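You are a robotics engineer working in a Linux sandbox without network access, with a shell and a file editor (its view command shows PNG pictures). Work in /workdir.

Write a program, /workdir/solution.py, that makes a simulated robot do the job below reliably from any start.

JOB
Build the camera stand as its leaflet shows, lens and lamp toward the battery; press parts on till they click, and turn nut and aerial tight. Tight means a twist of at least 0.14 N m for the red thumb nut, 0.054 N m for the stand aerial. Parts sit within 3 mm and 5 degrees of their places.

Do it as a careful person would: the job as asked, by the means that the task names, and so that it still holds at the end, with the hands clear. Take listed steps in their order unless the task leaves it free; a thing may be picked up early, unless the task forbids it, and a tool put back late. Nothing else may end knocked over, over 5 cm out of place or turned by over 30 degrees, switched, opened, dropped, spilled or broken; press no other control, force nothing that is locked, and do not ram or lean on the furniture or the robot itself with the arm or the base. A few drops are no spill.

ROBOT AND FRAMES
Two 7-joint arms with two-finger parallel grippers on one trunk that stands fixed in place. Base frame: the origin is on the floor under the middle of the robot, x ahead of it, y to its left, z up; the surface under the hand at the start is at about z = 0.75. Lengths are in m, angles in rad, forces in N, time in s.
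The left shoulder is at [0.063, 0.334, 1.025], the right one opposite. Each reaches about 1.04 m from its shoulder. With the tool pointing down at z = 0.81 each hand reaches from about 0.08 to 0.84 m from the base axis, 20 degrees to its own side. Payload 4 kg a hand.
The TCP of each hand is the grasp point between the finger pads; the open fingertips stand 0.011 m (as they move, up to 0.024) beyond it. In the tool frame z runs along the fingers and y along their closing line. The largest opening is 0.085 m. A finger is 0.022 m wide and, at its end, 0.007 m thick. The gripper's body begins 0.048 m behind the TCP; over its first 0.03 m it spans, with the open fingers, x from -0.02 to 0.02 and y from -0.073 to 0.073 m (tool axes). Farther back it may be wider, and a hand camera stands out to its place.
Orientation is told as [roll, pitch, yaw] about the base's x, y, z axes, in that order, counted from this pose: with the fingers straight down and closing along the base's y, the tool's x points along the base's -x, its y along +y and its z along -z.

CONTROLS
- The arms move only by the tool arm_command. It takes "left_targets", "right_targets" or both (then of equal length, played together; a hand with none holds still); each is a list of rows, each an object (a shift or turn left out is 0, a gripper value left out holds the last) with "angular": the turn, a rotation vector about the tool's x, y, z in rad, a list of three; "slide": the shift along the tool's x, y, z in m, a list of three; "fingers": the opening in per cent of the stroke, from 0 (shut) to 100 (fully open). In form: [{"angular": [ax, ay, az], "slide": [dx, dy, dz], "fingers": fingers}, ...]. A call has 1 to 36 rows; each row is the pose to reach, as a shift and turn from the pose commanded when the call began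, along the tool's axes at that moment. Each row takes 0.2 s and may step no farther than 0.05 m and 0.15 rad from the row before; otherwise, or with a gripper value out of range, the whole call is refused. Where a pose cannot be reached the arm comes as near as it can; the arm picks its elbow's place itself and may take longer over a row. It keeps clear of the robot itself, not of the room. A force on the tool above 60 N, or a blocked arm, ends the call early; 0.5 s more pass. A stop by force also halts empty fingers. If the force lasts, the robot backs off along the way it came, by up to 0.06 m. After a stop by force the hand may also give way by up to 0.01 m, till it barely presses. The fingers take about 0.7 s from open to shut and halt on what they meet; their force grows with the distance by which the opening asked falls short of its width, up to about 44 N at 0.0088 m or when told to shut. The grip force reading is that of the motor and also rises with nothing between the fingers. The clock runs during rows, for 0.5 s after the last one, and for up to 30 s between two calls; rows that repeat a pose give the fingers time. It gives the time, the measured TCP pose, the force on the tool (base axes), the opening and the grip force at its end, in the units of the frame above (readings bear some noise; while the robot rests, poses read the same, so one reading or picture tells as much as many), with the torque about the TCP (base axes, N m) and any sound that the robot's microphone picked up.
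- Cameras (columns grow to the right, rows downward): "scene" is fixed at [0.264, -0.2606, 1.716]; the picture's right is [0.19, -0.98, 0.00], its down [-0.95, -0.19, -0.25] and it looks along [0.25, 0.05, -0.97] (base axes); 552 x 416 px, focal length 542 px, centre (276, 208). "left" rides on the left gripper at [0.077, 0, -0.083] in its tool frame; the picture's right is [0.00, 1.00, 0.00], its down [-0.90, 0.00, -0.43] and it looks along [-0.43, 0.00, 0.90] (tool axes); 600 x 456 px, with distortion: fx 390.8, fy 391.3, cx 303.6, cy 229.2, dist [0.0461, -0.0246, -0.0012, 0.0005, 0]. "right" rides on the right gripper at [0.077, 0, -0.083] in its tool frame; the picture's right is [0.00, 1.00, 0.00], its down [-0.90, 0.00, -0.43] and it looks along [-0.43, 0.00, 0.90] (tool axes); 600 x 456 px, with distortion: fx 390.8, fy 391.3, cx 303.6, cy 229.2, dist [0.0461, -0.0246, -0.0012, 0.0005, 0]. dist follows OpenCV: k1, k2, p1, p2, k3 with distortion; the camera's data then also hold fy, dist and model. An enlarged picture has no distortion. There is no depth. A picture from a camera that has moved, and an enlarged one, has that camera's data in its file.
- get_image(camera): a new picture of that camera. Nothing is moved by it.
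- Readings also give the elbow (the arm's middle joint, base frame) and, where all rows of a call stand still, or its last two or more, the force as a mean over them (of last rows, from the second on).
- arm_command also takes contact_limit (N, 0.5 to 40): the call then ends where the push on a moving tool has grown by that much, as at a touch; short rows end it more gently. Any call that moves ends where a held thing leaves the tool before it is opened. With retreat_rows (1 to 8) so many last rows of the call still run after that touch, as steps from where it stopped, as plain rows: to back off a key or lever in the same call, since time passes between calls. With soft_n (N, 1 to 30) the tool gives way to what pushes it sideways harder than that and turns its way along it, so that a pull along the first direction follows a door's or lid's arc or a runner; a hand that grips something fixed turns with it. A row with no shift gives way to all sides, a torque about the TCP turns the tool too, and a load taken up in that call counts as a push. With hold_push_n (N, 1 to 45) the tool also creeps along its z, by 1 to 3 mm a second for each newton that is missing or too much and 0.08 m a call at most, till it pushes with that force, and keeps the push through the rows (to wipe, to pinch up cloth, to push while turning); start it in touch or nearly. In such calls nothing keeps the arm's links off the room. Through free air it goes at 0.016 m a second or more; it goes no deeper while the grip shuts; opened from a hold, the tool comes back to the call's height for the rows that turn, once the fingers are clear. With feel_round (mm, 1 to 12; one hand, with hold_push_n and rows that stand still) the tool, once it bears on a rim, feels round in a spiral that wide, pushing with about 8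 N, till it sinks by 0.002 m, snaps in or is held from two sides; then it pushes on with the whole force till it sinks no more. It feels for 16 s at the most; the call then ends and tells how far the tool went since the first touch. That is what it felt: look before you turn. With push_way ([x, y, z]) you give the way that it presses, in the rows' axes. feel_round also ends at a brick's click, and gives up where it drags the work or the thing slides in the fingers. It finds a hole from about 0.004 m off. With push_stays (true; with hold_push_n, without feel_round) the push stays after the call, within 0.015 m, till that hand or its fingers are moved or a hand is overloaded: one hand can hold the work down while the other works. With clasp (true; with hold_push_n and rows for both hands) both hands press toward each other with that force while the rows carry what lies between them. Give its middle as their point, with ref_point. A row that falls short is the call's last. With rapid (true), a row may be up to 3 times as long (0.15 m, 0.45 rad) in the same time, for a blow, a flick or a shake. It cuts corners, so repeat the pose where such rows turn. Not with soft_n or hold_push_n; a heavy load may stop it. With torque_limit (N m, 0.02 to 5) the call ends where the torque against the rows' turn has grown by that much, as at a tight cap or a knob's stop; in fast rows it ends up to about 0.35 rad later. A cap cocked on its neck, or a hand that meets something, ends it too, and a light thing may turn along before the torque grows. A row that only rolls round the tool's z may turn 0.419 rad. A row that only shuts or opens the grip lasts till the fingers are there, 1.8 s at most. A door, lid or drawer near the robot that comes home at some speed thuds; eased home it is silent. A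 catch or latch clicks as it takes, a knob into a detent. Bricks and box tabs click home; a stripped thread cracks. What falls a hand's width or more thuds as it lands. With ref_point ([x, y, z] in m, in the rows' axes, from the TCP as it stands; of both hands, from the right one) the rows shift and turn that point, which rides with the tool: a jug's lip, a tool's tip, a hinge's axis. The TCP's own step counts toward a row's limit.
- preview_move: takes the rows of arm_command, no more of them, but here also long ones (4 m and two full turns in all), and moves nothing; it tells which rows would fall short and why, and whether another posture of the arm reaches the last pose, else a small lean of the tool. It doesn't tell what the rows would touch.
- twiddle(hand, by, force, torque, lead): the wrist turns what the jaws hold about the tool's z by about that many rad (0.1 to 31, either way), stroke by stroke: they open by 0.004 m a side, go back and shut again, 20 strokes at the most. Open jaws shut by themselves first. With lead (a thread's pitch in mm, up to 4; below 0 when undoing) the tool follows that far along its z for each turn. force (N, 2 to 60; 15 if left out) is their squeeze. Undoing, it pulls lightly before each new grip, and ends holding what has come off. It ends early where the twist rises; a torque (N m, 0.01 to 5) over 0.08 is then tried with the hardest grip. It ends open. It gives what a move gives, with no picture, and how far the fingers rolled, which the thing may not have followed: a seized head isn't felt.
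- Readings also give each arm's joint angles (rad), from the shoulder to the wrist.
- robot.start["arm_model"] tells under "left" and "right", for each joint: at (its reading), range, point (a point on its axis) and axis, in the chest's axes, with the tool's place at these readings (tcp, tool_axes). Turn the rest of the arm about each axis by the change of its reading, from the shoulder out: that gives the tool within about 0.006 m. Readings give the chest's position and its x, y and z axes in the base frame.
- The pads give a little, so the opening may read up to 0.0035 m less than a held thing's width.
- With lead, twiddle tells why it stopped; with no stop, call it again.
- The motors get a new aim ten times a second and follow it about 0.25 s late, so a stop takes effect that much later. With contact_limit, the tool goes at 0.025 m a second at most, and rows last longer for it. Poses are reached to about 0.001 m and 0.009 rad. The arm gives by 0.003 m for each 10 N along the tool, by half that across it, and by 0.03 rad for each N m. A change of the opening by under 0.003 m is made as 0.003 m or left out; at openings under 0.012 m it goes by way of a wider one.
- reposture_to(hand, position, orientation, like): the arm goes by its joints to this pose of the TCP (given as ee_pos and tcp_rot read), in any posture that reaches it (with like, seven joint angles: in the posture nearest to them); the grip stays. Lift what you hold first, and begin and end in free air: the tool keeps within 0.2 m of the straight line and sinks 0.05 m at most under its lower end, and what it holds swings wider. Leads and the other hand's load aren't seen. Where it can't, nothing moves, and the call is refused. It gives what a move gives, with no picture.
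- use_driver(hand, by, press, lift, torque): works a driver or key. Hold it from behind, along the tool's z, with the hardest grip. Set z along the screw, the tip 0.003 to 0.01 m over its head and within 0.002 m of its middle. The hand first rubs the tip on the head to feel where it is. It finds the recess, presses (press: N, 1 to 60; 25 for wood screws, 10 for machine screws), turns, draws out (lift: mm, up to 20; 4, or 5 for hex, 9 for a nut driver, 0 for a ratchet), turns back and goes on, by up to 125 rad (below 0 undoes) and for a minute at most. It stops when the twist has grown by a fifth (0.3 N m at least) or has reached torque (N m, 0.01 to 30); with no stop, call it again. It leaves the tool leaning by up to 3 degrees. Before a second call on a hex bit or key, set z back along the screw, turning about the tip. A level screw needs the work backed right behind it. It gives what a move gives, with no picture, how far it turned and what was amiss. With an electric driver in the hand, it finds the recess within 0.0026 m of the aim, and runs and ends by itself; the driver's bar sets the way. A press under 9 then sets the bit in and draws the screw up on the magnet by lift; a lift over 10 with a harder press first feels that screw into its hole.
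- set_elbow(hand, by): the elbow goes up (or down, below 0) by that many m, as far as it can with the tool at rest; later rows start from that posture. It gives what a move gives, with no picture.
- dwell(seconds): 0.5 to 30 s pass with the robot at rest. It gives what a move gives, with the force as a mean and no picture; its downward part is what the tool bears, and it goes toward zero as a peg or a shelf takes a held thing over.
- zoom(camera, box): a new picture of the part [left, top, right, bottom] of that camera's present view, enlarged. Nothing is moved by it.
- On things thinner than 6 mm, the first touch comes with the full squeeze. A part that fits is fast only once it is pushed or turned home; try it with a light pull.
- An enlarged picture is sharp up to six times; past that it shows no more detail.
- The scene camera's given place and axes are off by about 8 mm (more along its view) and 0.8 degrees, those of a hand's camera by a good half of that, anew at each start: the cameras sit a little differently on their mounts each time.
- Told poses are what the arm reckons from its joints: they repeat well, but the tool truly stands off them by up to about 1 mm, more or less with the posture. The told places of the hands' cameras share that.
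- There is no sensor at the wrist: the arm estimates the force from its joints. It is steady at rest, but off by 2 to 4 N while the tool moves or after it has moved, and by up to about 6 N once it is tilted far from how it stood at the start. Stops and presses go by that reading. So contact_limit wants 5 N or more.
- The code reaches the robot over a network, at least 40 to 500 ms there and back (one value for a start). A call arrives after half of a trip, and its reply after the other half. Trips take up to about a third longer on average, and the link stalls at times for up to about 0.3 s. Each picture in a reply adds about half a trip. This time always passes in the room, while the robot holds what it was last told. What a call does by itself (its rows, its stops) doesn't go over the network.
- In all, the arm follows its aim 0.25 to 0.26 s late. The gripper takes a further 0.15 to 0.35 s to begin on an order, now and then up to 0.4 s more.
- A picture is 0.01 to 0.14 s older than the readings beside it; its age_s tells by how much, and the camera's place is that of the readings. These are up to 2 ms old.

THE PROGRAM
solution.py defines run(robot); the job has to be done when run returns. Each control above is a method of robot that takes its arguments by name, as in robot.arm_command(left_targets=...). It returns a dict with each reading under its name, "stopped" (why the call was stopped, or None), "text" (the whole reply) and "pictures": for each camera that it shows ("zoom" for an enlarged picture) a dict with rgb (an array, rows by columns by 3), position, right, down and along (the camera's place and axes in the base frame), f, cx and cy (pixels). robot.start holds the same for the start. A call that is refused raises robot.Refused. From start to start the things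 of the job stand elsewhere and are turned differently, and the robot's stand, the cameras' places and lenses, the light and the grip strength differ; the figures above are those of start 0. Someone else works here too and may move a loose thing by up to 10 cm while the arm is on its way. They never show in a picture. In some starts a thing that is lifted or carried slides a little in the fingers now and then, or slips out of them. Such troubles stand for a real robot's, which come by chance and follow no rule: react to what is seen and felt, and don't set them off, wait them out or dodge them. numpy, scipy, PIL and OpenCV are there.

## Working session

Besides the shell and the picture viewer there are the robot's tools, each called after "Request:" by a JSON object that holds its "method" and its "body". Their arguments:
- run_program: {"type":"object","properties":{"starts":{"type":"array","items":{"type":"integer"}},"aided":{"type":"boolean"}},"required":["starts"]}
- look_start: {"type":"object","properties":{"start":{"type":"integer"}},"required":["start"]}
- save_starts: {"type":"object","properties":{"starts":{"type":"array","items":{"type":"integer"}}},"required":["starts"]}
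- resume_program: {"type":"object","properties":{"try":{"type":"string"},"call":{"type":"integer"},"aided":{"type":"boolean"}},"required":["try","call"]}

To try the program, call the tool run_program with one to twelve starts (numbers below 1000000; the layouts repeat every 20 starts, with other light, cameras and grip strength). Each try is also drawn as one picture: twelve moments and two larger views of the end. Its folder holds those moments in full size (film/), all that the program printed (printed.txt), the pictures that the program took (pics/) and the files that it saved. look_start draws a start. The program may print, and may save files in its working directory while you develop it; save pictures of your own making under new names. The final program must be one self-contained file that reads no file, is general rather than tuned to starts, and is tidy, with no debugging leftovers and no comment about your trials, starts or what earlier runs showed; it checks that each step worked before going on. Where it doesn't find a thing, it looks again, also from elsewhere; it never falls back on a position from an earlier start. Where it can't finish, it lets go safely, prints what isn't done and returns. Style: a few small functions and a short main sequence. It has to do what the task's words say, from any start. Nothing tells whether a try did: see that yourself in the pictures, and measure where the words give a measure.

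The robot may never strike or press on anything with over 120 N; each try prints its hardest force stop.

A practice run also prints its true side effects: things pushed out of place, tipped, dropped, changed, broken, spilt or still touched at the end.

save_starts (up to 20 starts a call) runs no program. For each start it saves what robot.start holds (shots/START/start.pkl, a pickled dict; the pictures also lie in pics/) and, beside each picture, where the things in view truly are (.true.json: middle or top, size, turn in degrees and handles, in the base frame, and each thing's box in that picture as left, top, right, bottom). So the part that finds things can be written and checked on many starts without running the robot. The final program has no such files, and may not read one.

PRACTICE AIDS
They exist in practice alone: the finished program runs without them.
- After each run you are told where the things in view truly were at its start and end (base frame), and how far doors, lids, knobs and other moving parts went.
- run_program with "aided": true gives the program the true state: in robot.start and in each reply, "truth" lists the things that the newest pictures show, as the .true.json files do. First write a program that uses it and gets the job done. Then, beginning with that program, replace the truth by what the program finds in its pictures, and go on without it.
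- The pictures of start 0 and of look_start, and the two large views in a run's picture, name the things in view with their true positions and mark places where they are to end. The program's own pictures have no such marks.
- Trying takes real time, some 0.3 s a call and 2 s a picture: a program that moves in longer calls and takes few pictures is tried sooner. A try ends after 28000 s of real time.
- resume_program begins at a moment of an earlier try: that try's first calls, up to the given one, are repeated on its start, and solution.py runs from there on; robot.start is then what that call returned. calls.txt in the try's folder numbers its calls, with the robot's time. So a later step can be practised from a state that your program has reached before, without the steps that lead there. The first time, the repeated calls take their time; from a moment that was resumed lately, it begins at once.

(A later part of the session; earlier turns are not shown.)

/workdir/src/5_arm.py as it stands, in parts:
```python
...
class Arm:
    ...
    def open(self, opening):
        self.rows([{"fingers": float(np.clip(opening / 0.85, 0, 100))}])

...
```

```bash
cd /workdir && cat src/5_arm.py src/6_plan.py dev/exp2.py; tail -20 solution.py
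```

```text
# ---------------------------------------------------------------- the arm

def turns_zyz(R):
    return np.arctan2(R[..., 1, 2], R[..., 0, 2]), np.arccos(np.clip(R[..., 2, 2], -1, 1)), \
        np.arctan2(R[..., 2, 1], -R[..., 2, 0])


class Reach:
    """The right arm's inverse kinematics, for a row of elbow places."""

    SWIVELS = np.radians(np.arange(-60, 61, 15))

    def __init__(self, start):
        model = start["arm_model"]["right"]
        joints = 1000 * (np.array(model["point"]) + start["chest position"])
        self.shoulder, self.limits = joints[1], np.array(model["range"])
        self.upper, self.fore = np.linalg.norm(joints[3] - joints[1]), np.linalg.norm(joints[5] - joints[3])
        self.hand = 1000 * np.linalg.norm(np.array(model["tcp"]) - model["point"][5])
        self.straight = np.array(model["tool_axes"]).T
        for axis, angle in list(zip(model["axis"], model["at"]))[::-1]:
            self.straight = pose(turn=-angle * np.array(axis))[:3, :3] @ self.straight

    def postures(self, tools):
        """Joint angles (poses x swivels x 7) and how much room each posture leaves (rad, below 0 if out of reach)."""
        line = tools[:, :3, 3] - self.hand * tools[:, :3, 2] - self.shoulder
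        span, line = np.linalg.norm(line, axis=1)[:, None], unit(line)[:, None]
        bend = np.arccos(np.clip((span ** 2 - self.upper ** 2 - self.fore ** 2) / (2 * self.upper * self.fore), -1, 1))
        rise = np.arctan2(self.fore * np.sin(bend), self.upper + self.fore * np.cos(bend))[..., None]
        up = unit([0, 0, 1] - line * line[..., 2:])
        out = np.cos(self.SWIVELS)[:, None] * up + np.sin(self.SWIVELS)[:, None] * np.cross(line, up)
        upper = np.cos(rise) * line + np.sin(rise) * out
        hinge = np.cross(out, line)
        fore = unit(span[..., None] * line - self.upper * upper)
        q1, q2, q3 = turns_zyz(np.stack([np.cross(hinge, upper), hinge, upper], -1))
        q5, q6, q7 = turns_zyz(np.stack([np.cross(hinge, fore), hinge, fore], -2)
                               @ (tools[:, None, :3, :3] @ self.straight.T))
        back = np.abs(q3) > 2
        q1, q2, q3 = np.where(back, wrap(q1 + np.pi), q1), np.where(back, -q2, q2), np.where(back, wrap(q3 + np.pi), q3)
        angles = np.stack([q1, q2, -q3, bend + 0 * q1, -q5, q6, -q7], -1)
        room = np.minimum(angles - self.limits[:, 0], self.limits[:, 1] - angles).min(-1)
        room = np.minimum.reduce([room, q6 - 0.1, bend - 0.2 + 0 * q1, 2.2 - np.abs(q5)])
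        return angles, np.minimum(room, 0.5) - 0.25 * self.SWIVELS ** 2

    def room(self, *stages):
        """The room left along each of several moves; every stage is a stack with one pose per move."""
        angles, rooms = zip(*[self.postures(np.array(stage)) for stage in stages])
        rolls = np.array(angles)[..., 6]
        return np.where(np.ptp(rolls, axis=0) < 2, np.min(rooms, axis=0), -1).max(1)

    def posture(self, *tools):
        """The best joint angles for the first pose, given that the others are to follow."""
        angles, rooms = self.postures(np.array(tools))
        return angles[0, rooms.min(0).argmax()]


def glide(A, B, spin=None, stride=45.0, twist=0.14):
    """Poses along the straight way from A to B, turning by `spin` (rad) about the upright."""
    spin = wrap(heading(B) - heading(A)) if spin is None else spin
    rest = turn_of(inv(A) @ pose(turn=(0, 0, -spin)) @ B)
    shift = B[:3, 3] - A[:3, 3]
    count = int(max(np.linalg.norm(shift) / stride, (abs(spin) + np.linalg.norm(rest)) / twist)) + 1
    path = []
    for share in np.arange(1, count + 1) / count:
        T = pose(turn=(0, 0, share * spin)) @ A @ pose(turn=share * rest)
        T[:3, 3] = A[:3, 3] + share * shift
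        path.append(T)
    return path


class Arm:
    """One arm with its gripper and camera."""

    def __init__(self, robot, side):
        self.robot, self.side, self.reply, self.heard = robot, side, robot.start, []
        self.lens = robot.start["pictures"][side]

    def reading(self, name):
        return np.array(self.reply[f"{self.side}_{name}"])

    @property
    def tool(self):
        return pose(1000 * self.reading("ee_pos"), Rotation.from_euler("xyz", self.reading("tcp_rot")).as_rotvec()) @ DOWN

    @property
    def opening(self):
        return 1000 * float(self.reading("gripper_width"))

    def call(self, control, **arguments):
        self.reply = getattr(self.robot, control)(**arguments)
        return self.reply["stopped"]

    def rows(self, rows, **options):
        return self.call("arm_command", **{f"{self.side}_targets": rows}, **options)

    def follow(self, path, **options):
        """Runs through the poses; gives the reason if it was stopped on the way."""
        for first in range(0, len(path), 18):
            steps = [inv(self.tool) @ T for T in path[first:first + 18]]
            stopped = self.rows([{"slide": (step[:3, 3] / 1000).tolist(), "angular": turn_of(step).tolist()}
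                                 for step in steps], **options)
            if stopped:
                return stopped
        return None

    def move(self, T, stride=40.0, **options):
        return self.follow(glide(self.tool, T, stride=stride, twist=0.13) + [T], **options)

    def trim(self, T):
        """Takes out what is left of the offset from T, down to the arm's own step."""
        for _ in range(3):
            if np.abs(self.tool[:3, 3] - T[:3, 3]).max() > 0.6 or gap(self.tool, T)[1] > 0.55:
                self.move(T)

    def rise(self, height):
        return self.move(at(z=height) @ self.tool)

    def reposture(self, T, angles):
        orientation = Rotation.from_matrix((T @ DOWN)[:3, :3]).as_euler("xyz")
        try:
            self.call("reposture_to", hand=self.side, position=(T[:3, 3] / 1000).tolist(),
                      orientation=orientation.tolist(), like=angles.tolist())
        except self.robot.Refused:
            pass

    def open(self, opening):
        self.rows([{"fingers": float(np.clip(opening / 0.85, 0, 100))}])

    def picture(self):
        return View(self.robot.get_image(camera=self.side)["pictures"][self.side], self.opening)

    def close_up(self, points, margin=10.0):
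        """An enlarged picture of the points with a margin (mm) round them."""
        seen = apply(inv(self.tool @ MOUNT @ View.correction), points)
        depth = np.maximum(seen[:, 2:], 30)
        pixels = [self.lens["cx"], self.lens["cy"]] + self.lens["f"] * seen[:, :2] / depth
        size = np.array(self.lens["rgb"].shape[1::-1])
        border = margin * self.lens["f"] / depth.mean()
        low = np.clip(pixels.min(0) - border, 0, size - 80)
        high = np.clip(pixels.max(0) + border, low + 80, size)
        reply = self.robot.zoom(camera=self.side, box=[int(value) for value in (*low, *high)])
        return View(reply["pictures"]["zoom"], self.opening)


# ---------------------------------------------------------------- planning

def hand_points(opening):
    """Points all over the hand (tool frame), and which of them belong to the pads."""
    groups = []
    for width, depth, z0, z1, x, y in hand_boxes(opening):
        step = 7 if depth < 10 else 14
        axes = [np.linspace(low, high, int((high - low) / step) + 2) for low, high in
                ((x - width / 2, x + width / 2), (y - depth / 2, y + depth / 2), (z0, z1))]
        grid = np.stack(np.meshgrid(*axes, indexing="ij"), -1)
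        skin = np.ones(grid.shape[:3], bool)
        skin[1:-1, 1:-1, 1:-1] = False
        groups.append(np.c_[grid[skin], np.full(skin.sum(), depth < 10)])
    points = np.vstack(groups)
    return points[:, :3], points[:, 3] > 0


class Ground:
    """A map of how high things stand on the table, grown by several margins."""

    MARGINS, PRICES = (0, 2.5, 5, 10, 20), np.array([100, 3, 1.5, 1, 0.5])

    def __init__(self, clutter, things):
        heights = clutter.copy()
        for name, T in things.items():
            for solid in SHAPES[name].solids:
                corners = apply(T, solid.corners)
                heights = np.maximum(heights, footprint(corners) * np.float32(corners[:, 2].max() - TABLE))
        self.levels = np.array([cv2.dilate(heights + margin * (heights > 0), disc(margin)) for margin in self.MARGINS])

    def under(self, points):
        """How far each point lies under the map, for each margin."""
        row, column = cells(points)
        return self.levels[:, row, column] + TABLE - points[..., 2]

    def price(self, poses, points):
        """What it costs to have the points at each of the poses: 0 with room to spare, 100 or more on a clash."""
        return self.PRICES @ (self.under(apply(np.array(poses), points)).max(-1) > 0.5)

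    def hand_price(self, tools, opening):
        points, pads = hand_points(opening)
        low = apply(np.array(tools), points[~pads])[..., 2].min(-1) < TABLE + 6
        return self.price(tools, points[~pads]) + 0.5 * self.price(tools, points[pads]) + 100 * low


# Across what each part may be gripped (turn of the hand in degrees: width), how high above its underside the
# fingertips are in a grip from above, and at what height a slanting or sideways grip aims.
ROUND = range(0, 360, 30)
GRIPS = {
    "battery": ({0: 16, 180: 16, 90: 40, 270: 40}, 24, 24),
    "aerial": (dict.fromkeys(ROUND, 13), 26, 30),
    "column": (dict.fromkeys((0, 90, 180, 270), 24), 56, 58),
    "bridge": ({0: 30, 180: 30}, 2.5, 5),
    "nut": (dict.fromkeys(ROUND, 25.7), 3.5, 8),
    "camera": ({90: 42, 270: 42}, 22, 26),
    "lamp": ({90: 50, 270: 50}, 24, 28),
    "filter": ({0: 4, 180: 4}, 44.5, 46),
    "microphone": (dict.fromkeys((0, 90, 180, 270), 20.7), 42, 44),
}
# Where each part belongs: on which other part, at what pose in that one's frame, and in which turns it fits.
SEATS = {
    "battery": ("foot", at(0, -36, 20), (0,)),
    "aerial": ("foot", at(58, -36, 20), ROUND),
    "column": ("foot", at(0, 20, 20), (0, 90, 180, 270)),
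    "bridge": ("foot", at(0, 20, 105), (0, 180)),
    "nut": ("foot", at(0, 20, 114.5), ROUND),
    "camera": ("foot", at(-58, 20, 114.5), (0,)),
    "lamp": ("foot", at(58, 20, 114.5), (0,)),
    "filter": ("lamp", at(0, -15, 10), (0, 180)),
    "microphone": ("camera", at(0, 0, 34), ROUND),
}
SPARE = 18.0
BACK_OFF = at(z=-65)
Move = collections.namedtuple("Move", "price grip width target")


def slant(tool):
    """How far the tool leans (degrees): above 0 with its camera on top, below 0 with its camera underneath."""
    return np.degrees(np.arctan2(tool[2, 0], -tool[2, 2]))


def grips(name, leans, *places):
    """The ways to hold a part (tool pose in its frame, width) that suit each of its places."""
    widths, upright, sideways = GRIPS[name]
    for (turn, width), lean in itertools.product(widths.items(), leans):
        height, beyond = (upright, 0) if lean == 0 else (sideways, 10)
        grip = at(z=height) @ rz(turn) @ ry(lean) @ DOWN @ at(z=beyond - fingertip(width))
        tools = [T @ grip for T in places]
        if all(abs(tool[2, 1]) < 0.1 and -43 < slant(tool) < 58 for tool in tools):
            tips = [[-11, 0, fingertip(width)], [11, 0, fingertip(width)]]
            lack = max((TABLE + 2.5 - apply(tool, np.array(tips))[:, 2].min()) / -tool[2, 2] for tool in tools)
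            yield grip @ at(z=-max(lack, 0)), width


def reach_price(reach, *stages):
    room = reach.room(*stages)
    return np.where(room < 0.03, 100, 0) + 16 * (0.5 - room) ** 2


def pick_price(ground, reach, tools, width):
    """What it costs to bring the open hand to each of the tool poses and to lift it from there."""
    tools = np.array(tools)
    spare = np.maximum(ground.hand_price(tools, width + SPARE), ground.hand_price(tools @ at(z=-30), width + SPARE))
    return spare + reach_price(reach, tools, tools @ BACK_OFF, at(z=90) @ tools)


def moves(ground, reach, name, source, targets, leans):
    """The ways to bring a part from `source` to one of the `targets` (all with the same side up), cheapest first."""
    found = []
    for grip, width in grips(name, leans, source, targets[0]):
        taking = pick_price(ground, reach, [source @ grip], width)[0]
        if taking < 50:
            prices = taking + pick_price(ground, reach, np.array(targets) @ grip, width)
            found += [Move(price, grip, width, target) for price, target in zip(prices, targets) if price < 50]
    return sorted(found, key=lambda move: move.price)


import pickle
np.set_printoptions(precision=1,suppress=True,linewidth=200)
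View.correction=pose([2.9862,0.3529,2.5936],np.array([-3.7804,-0.9696,-2.6369])/1000)
P={'foot':at(494.2,-307.5,750)@rz(-96.1),'battery':at(358.3,-414.9,758)@rz(37.8)@rx(-90)@at(0,0,-24),
 'lamp':at(540.3,-476,766)@rz(-96.9)@rx(90)@at(0,3,-26),'camera':at(396.7,-103.4,772)@rz(-34.2)@rx(90)@at(0,0,-24),
 'column':at(677.6,-410.8,750)@rz(-84.6),'bridge':at(640.7,-267.6,750)@rz(-68.3),'nut':at(592.8,-142.3,750)@rz(-14.9),
 'microphone':at(496.4,-173.7,758)@rz(-40.6)@ry(82)@at(0,0,-30),'aerial':at(554.7,-75.1,754),'filter':at(614.7,-75.1,754),'rack':at(555,-75,750)}
CL=np.zeros(MAP,np.float32); CL[:]=np.clip((CORNER[0]+CELL*np.arange(MAP[0])-735)*1.55,0,280)[:,None]
LOG=[]
def say(a,tag,goal=None):
    r=a.reply; ex={k:v for k,v in r.items() if not k.startswith(('left','right','chest','text','pictures','t','stopped'))}
    e='' if goal is None else (inv(goal)@a.tool@inv(a.G))[:3,3]
    print(' ',tag,e,'F',r['right_ft_force'],'M',r['right_torque'],'w',a.opening.__round__(1),r['right_finger_force'],r['stopped'] or '',ex or '')
def ground(skip): return Ground(CL,{n:T for n,T in P.items() if n!=skip})
def travel(a,T,name=None,G=None):
    A=a.tool; q=a.reach.posture(T); spin=wrap(heading(T)-heading(A)); spin+=2*np.pi*round((q[6]-a.reading('joint angles')[6]-spin)/2/np.pi)
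    pts=hand_points(a.opening)[0]
    if name: pts=np.r_[pts,apply(inv(G),SHAPES[name].samples[::5,:3])]
    path=np.array([A]+glide(A,T,spin,20)); need=ground(name).under(apply(path,pts))[-1].max(-1)+15
    top=max((path[:,2,3]+need).max(),A[2,3],T[2,3]); A2=at(z=top-A[2,3])@A; T2=at(z=top-T[2,3])@T
    s=a.follow(glide(A,A2)+glide(A2,T2,spin)+glide(T2,T)+[T]); a.trim(T)
    qn=a.reading('joint angles')
    print('  travel top',top.round(),s or '',np.array(gap(a.tool,T)),'dq',np.abs(qn-q).max().round(2), (qn*10,q*10) if np.abs(qn-q).max()>0.8 else '')
    if gap(a.tool,T)[0]>3 or np.abs(qn-q).max()>0.8: a.reposture(T,q)
def see(a,n,T,extra=None,**k):
    pts=apply(T,SHAPES[n].corners); v=a.close_up(pts if extra is None else np.r_[pts,extra]); T2,s=fit([v],SHAPES[n],T,reaches=COARSE[2:],**k); D=inv(T)@T2
    LOG.append((n,v.rgb,v.f,v.centre,v.told,T2)); pickle.dump(LOG,open('views.pkl','wb'))
    print('  see',n,D[:3,3],np.degrees(turn_of(D)),round(s,2)); return T2
def inhand(a,n):
    T=see(a,n,a.tool@inv(a.G),freedom=(3,1,1,5,100,5),frame=a.tool); a.G=inv(T)@a.tool
def pick(a,n,m):
    a.open(m.width+SPARE); travel(a,P[n]@m.grip@BACK_OFF); P[n]=see(a,n,P[n])
    a.move(P[n]@m.grip,stride=15,contact_limit=8); a.trim(P[n]@m.grip); a.open(0); a.G=inv(P[n])@a.tool; a.rows([{},{}]); say(a,'gripped',P[n])
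< truncated 5 characters >pots(n,rest):
    g=ground(n); S=[at(x,y,TABLE) for x in range(380,600,30) for y in range(-540,-100,30)]
    pr=g.price(S,np.c_[np.r_[ring(120),ring(60),ring(10)],np.full(72,3)]); S=[S[i] for i in np.argsort(pr+[np.linalg.norm(s[:2,3]-P[n][:2,3])/300 for s in S])[:8]]
    R=rest.copy(); R[:3,3]=0; c=apply(R,SHAPES[n].corners); R=at(-c[:,0].mean(),-c[:,1].mean(),-c[:,2].min())@R
    return [s@rz(y)@R for s in S for y in ROUND]
def setdown(a,n,m):
    pick(a,n,m); travel(a,at(z=25)@m.target@a.G,n,a.G); inhand(a,n)
    a.move(at(z=5)@m.target@a.G); a.move(at(z=-4)@m.target@a.G,stride=1.5,contact_limit=6); say(a,'down',m.target)
    P[n]=a.tool@inv(a.G); a.open(m.width+SPARE); a.move(a.tool@BACK_OFF); P[n]=m.target
def fetch(a,n,leans=(0,)):
    print('==',n,a.reply['t'])
    for i in range(4):
        base,seat,turns=SEATS[n]; g=ground(n)
        ms=moves(g,a.reach,n,P[n],[P[base]@seat@rz(t) for t in turns],leans)
        if ms: break
        ms=moves(g,a.reach,n,P[n],spots(n,HERE),(-55,-35,35,55)) if n!='microphone' else []
        if not ms or ms[0].price>8:
            S=spots(n,P[n]); ms=moves(g,a.reach,n,P[n],S,(-90,90))
            nxt=lambda U:min([pick_price(g,a.reach,[U@G],w)[0] for G,w in grips(n,leans if n=='microphone' else (-55,-35,35,55),U,at(z=TABLE))]+[99])
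            ms=sorted(ms[:60],key=lambda m:m.price+nxt(m.target))
        print(' move',round(ms[0].price,1),round(slant(P[n]@ms[0].grip)),round(slant(ms[0].target@ms[0].grip)),ms[0].target[:3,3]); setdown(a,n,ms[0])
    m=ms[0]; print(' mount',round(m.price,1),m.width); pick(a,n,m); return inv(P[base])@m.target,m
def present(a,n,rel,h):
    base=SEATS[n][0]
    travel(a,at(z=h+15)@P[base]@rel@a.G,n,a.G); inhand(a,n)
    P[base]=see(a,base,P[base],blockers=[(SHAPES[n],a.tool@inv(a.G))]); goal=P[base]@rel
    a.move(at(z=h+3)@goal@a.G); a.trim(at(z=h+3)@goal@a.G); say(a,'above',goal); return goal
def way(a): return (a.tool[:3,:3].T@[0,0,-1]).tolist()
def press(a,n,h,leans=(0,)):
    rel,m=fetch(a,n,leans); goal=present(a,n,rel,h)
    a.move(at(z=-3)@goal@a.G,stride=2,contact_limit=8); say(a,'touch',goal)
    for f in (15,30,42):
        a.rows([{}]*8,hold_push_n=f,push_way=way(a)); say(a,'push%d'%f,goal)
    leave(a,n,m,goal)
def leave(a,n,m,goal):
    a.open(m.width+SPARE); say(a,'open',goal); a.move(a.tool@BACK_OFF); P[n]=goal; see(a,n,goal,freedom=(2,2,2,20,20,30)); say(a,'left')
def screw(a,n,h,lead,torque):
    rel,m=fetch(a,n); goal=present(a,n,rel,h)
    a.move(at(z=-3)@goal@a.G,stride=1.5,contact_limit=6); say(a,'touch',goal)
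    for i in range(4):
        a.call('twiddle',hand='right',by=20,lead=lead,torque=torque); say(a,'twiddle',goal); print(a.reply['t'],a.reply['text'].split('\n')[0],a.reply['text'].split('\n')[-1])
        if a.reply['stopped']: break
    leave(a,n,m,goal)
def start(robot):
    a=Arm(robot,'right'); a.reach=Reach(pickle.loads(MODEL)); return a
MODEL=b'\x80\x04\x95\xed\x06\x00\x00\x00\x00\x00\x00}\x94(\x8c\tarm_model\x94}\x94(\x8c\x04left\x94}\x94(\x8c\x02at\x94]\x94(G?\xe6i\xadB\xc3\xc9\xefG?\xd4\xd4\xfd\xf3\xb6E\xa2G\xbf\xb5\x9f\xd3o~=\x1dG?\xf8;\x10wF\x88{G?\x9ea\xcf\xfe\xb0t\xa7G?\xf4\xd8\xa3/D\x91*G@\x02\xd1\x9c\xe0u\xf6\xfde\x8c\x05range\x94]\x94(]\x94(G\xc0\x08oD\x91)\x88\x90G@\x08oD\x91)\x88\x90e]\x94(G\xc0\x01\x97\xc6\xfb\xd2s\xd6G@\x01\x97\xc6\xfb\xd2s\xd6e]\x94(G\xc0\x08oD\x91)\x88\x90G@\x08oD\x91)\x88\x90e]\x94(G?\xa1\xdf\xb98\x9bR\x00G@\x04>\xef^\xc8\x0cte]\x94(G\xc0\x08oD\x91)\x88\x90G@\x08oD\x91)\x88\x90e]\x94(G\xc0\x00V\x19\x11H\xfd\xa0G@\x00V\x19\x11H\xfd\xa0e]\x94(G\xc0\x08oD\x91)\x88\x90G@\x08oD\x91)\x88\x90ee\x8c\x05point\x94]\x94(]\x94(G?\xae\xb8Q\xeb\x85\x1e\xb8G?\xd5\x1e\xb8Q\xeb\x85\x1fG\xbf\xc0oiDg8\x1de]\x94(G?\xb0A\x897K\xc6\xa8G?\xd5a\xe4\xf7e\xfd\x8bG\x00\x00\x00\x00\x00\x00\x00\x00e]\x94(G?\xbev\xc8\xb49X\x10G?\xd2\xeb\x1cC,\xa5zG?\xc9\x82\xa9\x93\x0b\xe0\xdfe]\x94(G?\xc5?|\xed\x91hsG?\xcf\xb4\xa23\x9c\x0e\xbfG?\xd9\x85\xf0oiDge]\x94(G?\xd3iDg8\x1d~G?\xb9\xce\x07_o\xd2 G?\xd6\x02u%F\n\xa6e]\x94(G?\xd8\x03F\xdc]c\x88G?\x9c\xe0u\xf6\xfd!\xffG?\xd46\x114\x04\xeaKe]\x94(G?\xd8\x04\xeaJ\x8c\x15MG?\x9c\xfa\xac\xd9\xe8>BG?\xc2\xfe\xc5m\\\xfa\xadee\x8c\x04axis\x94]\x94(]\x94(G\x00\x00\x00\x00\x00\x00\x00\x00G\x00\x00\x00\x00\x00\x00\x00\x00G\xbf\xf0\x00\x00\x00\x00\x00\x00e]\x94(G?\xe4\x9f\xbev\xc8\xb49G?\xe8w\x9akP\xb0\xf2G\x00\x00\x00\x00\x00\x00\x00\x00e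]\x94(G?\xcfK\xc6\xa7\xef\x9d\xb2G\xbf\xcaa|\x1b\xdaQ\x1aG?\xeeQ\xeb\x85\x1e\xb8Re]\x94(G?\xe6\x81o\x00h\xdb\x8cG?\xe6\xbb\x98\xc7\xe2\x82AG\xbf\x9b\xa5\xe3S\xf7\xce\xd9e]\x94(G?\xe5\xc42\xcaW\xa7\x87G\xbf\xe5\xdf;dZ\x1c\xacG\xbf\xd0\xef4\xd6\xa1a\xe5e]\x94(G?\xe6\xb0\xf2{\xb2\xfe\xc5G?\xe6\x90-\xe0\r\x1bqG?Z6\xe2\xeb\x1cC-e]\x94(G?S\xa9*0U2aG?R\x05\xbc\x01\xa3n/G\xbf\xf0\x00\x00\x00\x00\x00\x00ee\x8c\x06slides\x94]\x94(\x89\x89\x89\x89\x89\x89\x89e\x8c\x03tcp\x94]\x94(G?\xd8\x06\x8d\xb8\xba\xc7\x11G?\x9d\x14\xe3\xbc\xd3Z\x86G?y\xce\x07_o\xd2 e\x8c\ttool_axes\x94]\x94(]\x94(G\xbf\xf0\x00\x00\x00\x00\x00\x00G\xbfPbM\xd2\xf1\xa9\xfcG\xbfS\xa9*0U2ae]\x94(G\xbfPbM\xd2\xf1\xa9\xfcG?\xf0\x00\x00\x00\x00\x00\x00G?R\x05\xbc\x01\xa3n/e]\x94(G?S\xa9*0U2aG?R\x05\xbc\x01\xa3n/G\xbf\xf0\x00\x00\x00\x00\x00\x00eeu\x8c\x05right\x94}\x94(h\x05]\x94(G\xbf\x82:)\xc7y\xa6\xb5G?\xd1\xe7\xea_\x84\xca\xd5G?\xe4\xcd\xf2f\xbaI=G?\xf8\'\x13j@\x0f\xbbG\xbf\xc5\xcd\xb3|\x99\xae\x92G?\xf6\x90\xff\x97$tTG\xc0\x03\xcb\x1e\xe2CV\x97eh\x07]\x94(]\x94(G\xc0\x08oD\x91)\x88\x90G@\x08oD\x91)\x88\x90e]\x94(G\xc0\x01\x97\xc6\xfb\xd2s\xd6G@\x01\x97\xc6\xfb\xd2s\xd6e]\x94(G\xc0\x08oD\x91)\x88\x90G@\x08oD\x91)\x88\x90e]\x94(G?\xa1\xdf\xb98\x9bR\x00G@\x04>\xef^\xc8\x0cte]\x94(G\xc0\x08oD\x91)\x88\x90G@\x08oD\x91)\x88\x90e]\x94(G\xc0\x00V\x19\x11H\xfd\xa0G@\x00V\x19\x11H\xfd\xa0e]\x94(G\xc0\x08oD\x91)\x88\x90G@\x08oD\x91)\x88\x90eeh\x10]\x94(]\x94(G?\xae\xb8Q\xeb\x85\x1e\xb8G\xbf\xd5\x1e\xb8Q\xeb\x85\x1fG\xbf\xc0oiDg8\x1de]\x94(G?\xae\xb8Q\xeb\x85\x1e\xb8G\xbf\xd5w1\x8f\xc5\x04\x81G\x00\x00\x00\x00\x00\x00\x00\x00e]\x94(G?\xbe5?|\xed\x91hG\xbf\xd5\xe8>BZ\xeecG?\xc9\xe1\xb0\x89\xa0\'Re]\x94(G?\xc7\x03\xaf\xb7\xe9\x0f\xf9G\xbf\xd5\x9e\x83\xe4%\xae\xe6G?\xd9\xcf\xaa\xcd\x9e\x83\xe4e]\x94(G?\xd6\x16\x1eOv_\xd9G\xbf\xddrGE8\xef5G?\xd7\x9akP\xb0\xf2|e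]\x94(G?\xdbX\xe2\x19e+\xd4G\xbf\xe0\xcaW\xa7\x86\xc2\'G?\xd6\x83\xe4%\xae\xe62e]\x94(G?\xdbZ\x85\x87\x93\xdd\x98G\xbf\xe0\xc7\xe2\x82@\xb7\x80G?\xc7\x97$tS\x8e\xf3eeh\x19]\x94(]\x94(G\x00\x00\x00\x00\x00\x00\x00\x00G\x00\x00\x00\x00\x00\x00\x00\x00G?\xf0\x00\x00\x00\x00\x00\x00e]\x94(G?\x82n\x97\x8dO\xdf;G?\xf0\x00\x00\x00\x00\x00\x00G\x00\x00\x00\x00\x00\x00\x00\x00e]\x94(G\xbf\xd1\xab\x9fU\x9b=\x08G?dz\xe1G\xae\x14{G\xbf\xee\xc1T\xc9\x85\xf0oe]\x94(G?\xe2\xd8D\xd0\x13\xa9*G?\xe9N;\xcd5\xa8XG\xbf\xc5c\x88e\x94\xafOe]\x94(G\xbf\xe8\xcd\x9e\x83\xe4%\xafG?\xe3\x8e!\x96R\xbd<G?\xc4\x8e\x8aq\xdei\xade]\x94(G?\xe3\xd0|\x84\xb5\xdc\xc6G?\xe9!-w1\x8f\xc5G?*6\xe2\xeb\x1cC-e]\x94(G?@bM\xd2\xf1\xa9\xfcG\xbfC\xa9*0U2aG?\xf0\x00\x00\x00\x00\x00\x00eeh"]\x94(\x89\x89\x89\x89\x89\x89\x89eh$]\x94(G?\xdbX\xe2\x19e+\xd4G\xbf\xe0\xc7\x10\xcb)^\x9eG?\xa5\xa8Xy=\xd9\x7feh&]\x94(]\x94(G\xbf\xf0\x00\x00\x00\x00\x00\x00G?3\xa9*0U2aG?@bM\xd2\xf1\xa9\xfce]\x94(G?3\xa9*0U2aG?\xf0\x00\x00\x00\x00\x00\x00G?C\xa9*0U2ae]\x94(G\xbf@bM\xd2\xf1\xa9\xfcG?C\xa9*0U2aG\xbf\xf0\x00\x00\x00\x00\x00\x00eeuu\x8c\x0echest position\x94]\x94(G?\x1a6\xe2\xeb\x1cC-G?\x1a6\xe2\xeb\x1cC-G?\xf0f\xcfA\xf2\x12\xd7eu.'
    a.move(at(z=-3)@goal@a.G,stride=2,contact_limit=8); say(a,'touch',goal)
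    for f in (15,30,42):
        a.rows([{}]*8,hold_push_n=f,push_way=way(a)); say(a,'push%d'%f,goal)
    leave(a,n,m,goal)
def leave(a,n,m,goal):
    a.open(m.width+SPARE); say(a,'open',goal); a.move(a.tool@BACK_OFF); P[n]=goal; see(a,n,goal,freedom=(2,2,2,20,20,30)); say(a,'left')
def screw(a,n,h,lead,torque):
    rel,m=fetch(a,n); goal=present(a,n,rel,h)
    a.move(at(z=-3)@goal@a.G,stride=1.5,contact_limit=6); say(a,'touch',goal)
    for i in range(4):
        a.call('twiddle',hand='right',by=20,lead=lead,torque=torque); say(a,'twiddle',goal); print(a.reply['t'],a.reply['text'].split('\n')[0],a.reply['text'].split('\n')[-1])
        if a.reply['stopped']: break
    leave(a,n,m,goal)
def start(robot):
    a=Arm(robot,'right'); a.reach=Reach(pickle.loads(MODEL)); return a
MODEL=b'\x80\x04\x95\xed\x06\x00\x00\x00\x00\x00\x00}\x94(\x8c\tarm_model\x94}\x94(\x8c\x04left\x94}\x94(\x8c\x02at\x94]\x94(G?\xe6i\xadB\xc3\xc9\xefG?\xd4\xd4\xfd\xf3\xb6E\xa2G\xbf\xb5\x9f\xd3o~=\x1dG?\xf8;\x10wF\x88{G?\x9ea\xcf\xfe\xb0t\xa7G?\xf4\xd8\xa3/D\x91*G@\x02\xd1\x9c\xe0u\xf6\xfde\x8c\x05range\x94]\x94(]\x94(G\xc0\x08oD\x91)\x88\x90G@\x08oD\x91)\x88\x90e]\x94(G\xc0\x01\x97\xc6\xfb\xd2s\xd6G@\x01\x97\xc6\xfb\xd2s\xd6e]\x94(G\xc0\x08oD\x91)\x88\x90G@\x08oD\x91)\x88\x90e]\x94(G?\xa1\xdf\xb98\x9bR\x00G@\x04>\xef^\xc8\x0cte]\x94(G\xc0\x08oD\x91)\x88\x90G@\x08oD\x91)\x88\x90e]\x94(G\xc0\x00V\x19\x11H\xfd\xa0G@\x00V\x19\x11H\xfd\xa0e]\x94(G\xc0\x08oD\x91)\x88\x90G@\x08oD\x91)\x88\x90ee\x8c\x05point\x94]\x94(]\x94(G?\xae\xb8Q\xeb\x85\x1e\xb8G?\xd5\x1e\xb8Q\xeb\x85\x1fG\xbf\xc0oiDg8\x1de]\x94(G?\xb0A\x897K\xc6\xa8G?\xd5a\xe4\xf7e\xfd\x8bG\x00\x00\x00\x00\x00\x00\x00\x00e]\x94(G?\xbev\xc8\xb49X\x10G?\xd2\xeb\x1cC,\xa5zG?\xc9\x82\xa9\x93\x0b\xe0\xdfe]\x94(G?\xc5?|\xed\x91hsG?\xcf\xb4\xa23\x9c\x0e\xbfG?\xd9\x85\xf0oiDge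]\x94(G?\xd3iDg8\x1d~G?\xb9\xce\x07_o\xd2 G?\xd6\x02u%F\n\xa6e]\x94(G?\xd8\x03F\xdc]c\x88G?\x9c\xe0u\xf6\xfd!\xffG?\xd46\x114\x04\xeaKe]\x94(G?\xd8\x04\xeaJ\x8c\x15MG?\x9c\xfa\xac\xd9\xe8>BG?\xc2\xfe\xc5m\\\xfa\xadee\x8c\x04axis\x94]\x94(]\x94(G\x00\x00\x00\x00\x00\x00\x00\x00G\x00\x00\x00\x00\x00\x00\x00\x00G\xbf\xf0\x00\x00\x00\x00\x00\x00e]\x94(G?\xe4\x9f\xbev\xc8\xb49G?\xe8w\x9akP\xb0\xf2G\x00\x00\x00\x00\x00\x00\x00\x00e]\x94(G?\xcfK\xc6\xa7\xef\x9d\xb2G\xbf\xcaa|\x1b\xdaQ\x1aG?\xeeQ\xeb\x85\x1e\xb8Re]\x94(G?\xe6\x81o\x00h\xdb\x8cG?\xe6\xbb\x98\xc7\xe2\x82AG\xbf\x9b\xa5\xe3S\xf7\xce\xd9e]\x94(G?\xe5\xc42\xcaW\xa7\x87G\xbf\xe5\xdf;dZ\x1c\xacG\xbf\xd0\xef4\xd6\xa1a\xe5e]\x94(G?\xe6\xb0\xf2{\xb2\xfe\xc5G?\xe6\x90-\xe0\r\x1bqG?Z6\xe2\xeb\x1cC-e]\x94(G?S\xa9*0U2aG?R\x05\xbc\x01\xa3n/G\xbf\xf0\x00\x00\x00\x00\x00\x00ee\x8c\x06slides\x94]\x94(\x89\x89\x89\x89\x89\x89\x89e\x8c\x03tcp\x94]\x94(G?\xd8\x06\x8d\xb8\xba\xc7\x11G?\x9d\x14\xe3\xbc\xd3Z\x86G?y\xce\x07_o\xd2 e\x8c\ttool_axes\x94]\x94(]\x94(G\xbf\xf0\x00\x00\x00\x00\x00\x00G\xbfPbM\xd2\xf1\xa9\xfcG\xbfS\xa9*0U2ae]\x94(G\xbfPbM\xd2\xf1\xa9\xfcG?\xf0\x00\x00\x00\x00\x00\x00G?R\x05\xbc\x01\xa3n/e]\x94(G?S\xa9*0U2aG?R\x05\xbc\x01\xa3n/G\xbf\xf0\x00\x00\x00\x00\x00\x00eeu\x8c\x05right\x94}\x94(h\x05]\x94(G\xbf\x82:)\xc7y\xa6\xb5G?\xd1\xe7\xea_\x84\xca\xd5G?\xe4\xcd\xf2f\xbaI=G?\xf8\'\x13j@\x0f\xbbG\xbf\xc5\xcd\xb3|\x99\xae\x92G?\xf6\x90\xff\x97$tTG\xc0\x03\xcb\x1e\xe2CV\x97eh\x07]\x94(]\x94(G\xc0\x08oD\x91)\x88\x90G@\x08oD\x91)\x88\x90e]\x94(G\xc0\x01\x97\xc6\xfb\xd2s\xd6G@\x01\x97\xc6\xfb\xd2s\xd6e]\x94(G\xc0\x08oD\x91)\x88\x90G@\x08oD\x91)\x88\x90e]\x94(G?\xa1\xdf\xb98\x9bR\x00G@\x04>\xef^\xc8\x0cte]\x94(G\xc0\x08oD\x91)\x88\x90G@\x08oD\x91)\x88\x90e]\x94(G\xc0\x00V\x19\x11H\xfd\xa0G@\x00V\x19\x11H\xfd\xa0e]\x94(G\xc0\x08oD\x91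)\x88\x90G@\x08oD\x91)\x88\x90eeh\x10]\x94(]\x94(G?\xae\xb8Q\xeb\x85\x1e\xb8G\xbf\xd5\x1e\xb8Q\xeb\x85\x1fG\xbf\xc0oiDg8\x1de]\x94(G?\xae\xb8Q\xeb\x85\x1e\xb8G\xbf\xd5w1\x8f\xc5\x04\x81G\x00\x00\x00\x00\x00\x00\x00\x00e]\x94(G?\xbe5?|\xed\x91hG\xbf\xd5\xe8>BZ\xeecG?\xc9\xe1\xb0\x89\xa0\'Re]\x94(G?\xc7\x03\xaf\xb7\xe9\x0f\xf9G\xbf\xd5\x9e\x83\xe4%\xae\xe6G?\xd9\xcf\xaa\xcd\x9e\x83\xe4e]\x94(G?\xd6\x16\x1eOv_\xd9G\xbf\xddrGE8\xef5G?\xd7\x9akP\xb0\xf2|e]\x94(G?\xdbX\xe2\x19e+\xd4G\xbf\xe0\xcaW\xa7\x86\xc2\'G?\xd6\x83\xe4%\xae\xe62e]\x94(G?\xdbZ\x85\x87\x93\xdd\x98G\xbf\xe0\xc7\xe2\x82@\xb7\x80G?\xc7\x97$tS\x8e\xf3eeh\x19]\x94(]\x94(G\x00\x00\x00\x00\x00\x00\x00\x00G\x00\x00\x00\x00\x00\x00\x00\x00G?\xf0\x00\x00\x00\x00\x00\x00e]\x94(G?\x82n\x97\x8dO\xdf;G?\xf0\x00\x00\x00\x00\x00\x00G\x00\x00\x00\x00\x00\x00\x00\x00e]\x94(G\xbf\xd1\xab\x9fU\x9b=\x08G?dz\xe1G\xae\x14{G\xbf\xee\xc1T\xc9\x85\xf0oe]\x94(G?\xe2\xd8D\xd0\x13\xa9*G?\xe9N;\xcd5\xa8XG\xbf\xc5c\x88e\x94\xafOe]\x94(G\xbf\xe8\xcd\x9e\x83\xe4%\xafG?\xe3\x8e!\x96R\xbd<G?\xc4\x8e\x8aq\xdei\xade]\x94(G?\xe3\xd0|\x84\xb5\xdc\xc6G?\xe9!-w1\x8f\xc5G?*6\xe2\xeb\x1cC-e]\x94(G?@bM\xd2\xf1\xa9\xfcG\xbfC\xa9*0U2aG?\xf0\x00\x00\x00\x00\x00\x00eeh"]\x94(\x89\x89\x89\x89\x89\x89\x89eh$]\x94(G?\xdbX\xe2\x19e+\xd4G\xbf\xe0\xc7\x10\xcb)^\x9eG?\xa5\xa8Xy=\xd9\x7feh&]\x94(]\x94(G\xbf\xf0\x00\x00\x00\x00\x00\x00G?3\xa9*0U2aG?@bM\xd2\xf1\xa9\xfce]\x94(G?3\xa9*0U2aG?\xf0\x00\x00\x00\x00\x00\x00G?C\xa9*0U2ae]\x94(G\xbf@bM\xd2\xf1\xa9\xfcG?C\xa9*0U2aG\xbf\xf0\x00\x00\x00\x00\x00\x00eeuu\x8c\x0echest position\x94]\x94(G?\x1a6\xe2\xeb\x1cC-G?\x1a6\xe2\xeb\x1cC-G?\xf0f\xcfA\xf2\x12\xd7eu.'
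def run(robot):
    a=start(robot); l=Arm(robot,'left'); l.move(at(380,420,1100)@DOWN)
    press(a,'battery',16)
    screw(a,'aerial',8,0.75,0.07)
```

```bash
cd /workdir && ls runs/012_start0 runs/012_start0/film runs/012_start0/pics | head -80; grep -n MODEL dev/exp2.py | cut -c1-80
```

```text
runs/012_start0:
calls.txt
film
film.png
pics
printed.txt
solution.py
views.pkl

runs/012_start0/film:
00_0s.png
01_11s.png
02_27s.png
03_39s.png
04_50s.png
05_61s.png
06_71s.png
07_84s.png
08_99s.png
09_110s.png
10_182s.png
11_221s.png

runs/012_start0/pics:
000_left.json
000_left.png
000_right.json
000_right.png
000_scene.json
000_scene.png
010_zoom.json
010_zoom.png
020_zoom.json
020_zoom.png
033_zoom.json
033_zoom.png
050_zoom.json
050_zoom.png
061_zoom.json
061_zoom.png
069_zoom.json
069_zoom.png
070_zoom.json
070_zoom.png
082_zoom.json
082_zoom.png
086_zoom.json
086_zoom.png
094_zoom.json
094_zoom.png
095_zoom.json
095_zoom.png
105_zoom.json
105_zoom.png
78:    a=Arm(robot,'right'); a.reach=Reach(pickle.loads(MODEL)); return a
79:MODEL=b'\x80\x04\x95\xed\x06\x00\x00\x00\x00\x00\x00}\x94(\x8c\tarm_model\x94
```

View /workdir/runs/012_start0/film.png

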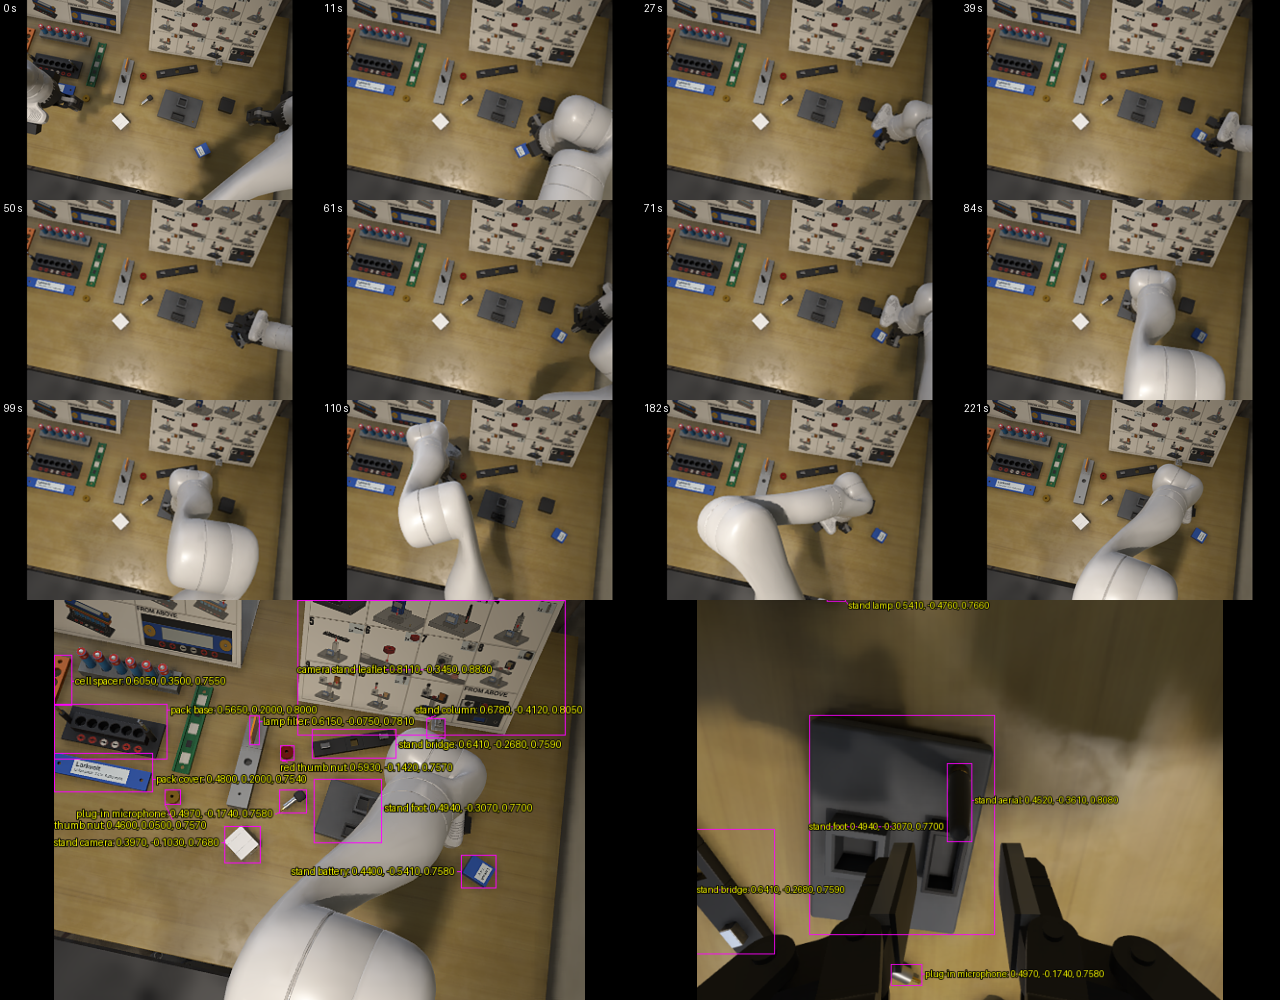

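```bash
cd /workdir && python3 -c "
from PIL import Image
ims=[Image.open('runs/012_start0/film/'+n) for n in ['03_39s.png','04_50s.png','05_61s.png']]+[Image.open('runs/012_start0/pics/033_zoom.png').resize((552,416))]
print([i.size for i in ims])
W=Image.new('RGB',(1104,832))
for k,i in enumerate(ims): W.paste(i.resize((552,416)),((k%2)*552,(k//2)*416))
W.save('tmp/a.png')"; cat runs/012_start0/pics/033_zoom.json; cat shots/0/pics/000_scene.true.json | python3 -c "
import json,sys
d=json.load(sys.stdin)
for t in (d if isinstance(d,list) else d.get('things',d)): print(str(t)[:200])" | head -40
```

```text
[(640, 400), (640, 400), (640, 400), (552, 416)]
{"position": [0.4463, -0.4906, 0.9625], "right": [0.9571, -0.2892, 0.0196], "down": [-0.2893, -0.9573, 0.003], "along": [0.0178, -0.0086, -0.9998], "f": 1222.7, "cx": 289.4, "cy": -61.9, "age_s": 0.027}{'name': 'stand foot', 'centre': [0.495, -0.308, 0.77], 'size': [0.15, 0.11, 0.04], 'yaw': -96.0, 'tilt': 0, 'foot_top_z': [0.75, 0.79], 'box': [271, 186, 366, 267]}
{'name': 'stand bridge', 'centre': [0.641, -0.268, 0.759], 'size': [0.164, 0.03, 0.019], 'yaw': -68.0, 'tilt': 0, 'foot_top_z': [0.75, 0.769], 'box': [268, 134, 356, 164]}
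{'name': 'lamp filter', 'centre': [0.615, -0.075, 0.781], 'size': [0.042, 0.004, 0.054], 'yaw': 0.0, 'tilt': 0, 'foot_top_z': [0.754, 0.808], 'box': [203, 120, 213, 150]}
{'name': 'stand battery', 'centre': [0.359, -0.415, 0.758], 'size': [0.04, 0.016, 0.048], 'yaw': -142.0, 'tilt': 90, 'foot_top_z': [0.75, 0.766], 'box': [347, 296, 382, 329]}
{'name': 'stand aerial', 'centre': [0.555, -0.075, 0.791], 'size': [0.013, 0.013, 0.075], 'yaw': -90.0, 'tilt': 0, 'foot_top_z': [0.754, 0.829], 'box': [195, 156, 205, 172]}
{'name': 'stand column', 'centre': [0.678, -0.412, 0.805], 'size': [0.024, 0.024, 0.11], 'yaw': -85.0, 'tilt': 0, 'foot_top_z': [0.75, 0.86], 'box': [382, 123, 406, 153]}
{'name': 'red thumb nut', 'centre': [0.593, -0.142, 0.757], 'size': [0.027, 0.027, 0.014], 'yaw': -15.0, 'tilt': 0, 'foot_top_z': [0.75, 0.764], 'box': [235, 151, 249, 166]}
{'name': 'stand camera', 'centre': [0.397, -0.103, 0.768], 'size': [0.042, 0.037, 0.048], 'yaw': -34.0, 'tilt': 90, 'foot_top_z': [0.75, 0.787], 'box': [177, 235, 214, 273]}
{'name': 'stand lamp', 'centre': [0.541, -0.476, 0.766], 'size': [0.05, 0.032, 0.052], 'yaw': -97.0, 'tilt': 90, 'foot_top_z': [0.75, 0.782], 'box': [396, 201, 434, 238]}
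{'name': 'plug-in microphone', 'centre': [0.497, -0.174, 0.758], 'size': [0.021, 0.021, 0.06], 'yaw': -171.0, 'tilt': 82, 'foot_top_z': [0.743, 0.774], 'box': [234, 197, 262, 221]}
{'name': 'thumb nut', 'centre': [0.46, 0.05, 0.757], 'size': [0.027, 0.027, 0.014], 'yaw': -90.0, 'tilt': 0, 'foot_top_z': [0.75, 0.764], 'box': [115, 197, 131, 212]}
{'name': 'pack cover', 'centre': [0.48, 0.2, 0.754], 'size': [0.192, 0.038, 0.008], 'yaw': -90.0, 'tilt': 0, 'foot_top_z': [0.75, 0.758], 'box': [65, 172, 102, 198]}
{'name': 'contact board', 'centre': [0.605, 0.05, 0.754], 'size': [0.188, 0.034, 0.008], 'yaw': 0.0, 'tilt': 0, 'foot_top_z': [0.75, 0.758], 'box': [122, 87, 166, 182]}
{'name': 'pack base', 'centre': [0.565, 0.2, 0.8], 'size': [0.192, 0.072, 0.101], 'yaw': -90.0, 'tilt': 0, 'foot_top_z': [0.75, 0.851], 'box': [0, 108, 117, 165]}
{'name': 'battery cell', 'centre': [0.69, 0.119, 0.786], 'size': [0.018, 0.018, 0.065], 'yaw': -90.0, 'tilt': 0, 'foot_top_z': [0.754, 0.819], 'box': [108, 66, 125, 88]}
{'name': 'battery cell', 'centre': [0.69, 0.152, 0.786], 'size': [0.018, 0.018, 0.065], 'yaw': -90.0, 'tilt': 0, 'foot_top_z': [0.754, 0.819], 'box': [91, 63, 109, 84]}
```

View /workdir/tmp/a.png

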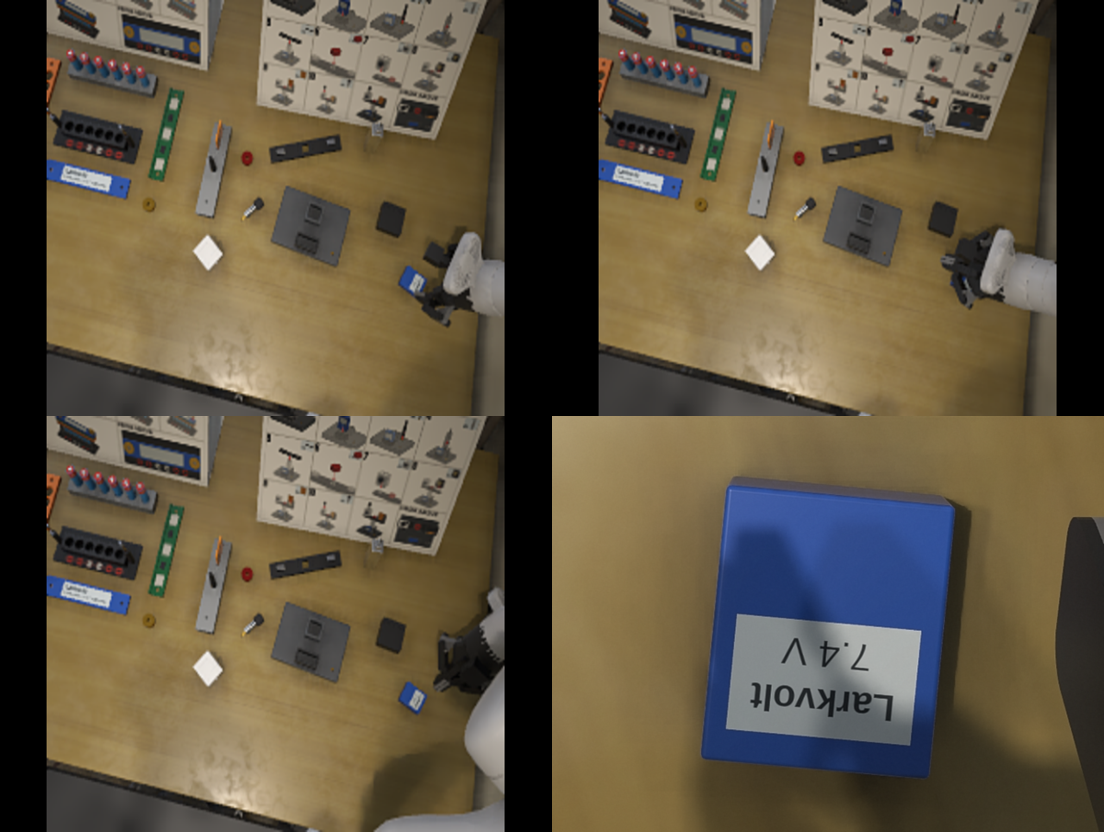

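```bash
cd /workdir && python3 -c "
from PIL import Image, ImageDraw
W=Image.new('RGB',(5*330,4*250))
for k in range(20):
    i=Image.open(f'shots/{k}/pics/000_scene.png').resize((330,250)); ImageDraw.Draw(i).text((3,3),str(k),fill=(255,255,0)); W.paste(i,((k%5)*330,(k//5)*250))
W.save('tmp/a.png')"
```

```text
(no output)
```

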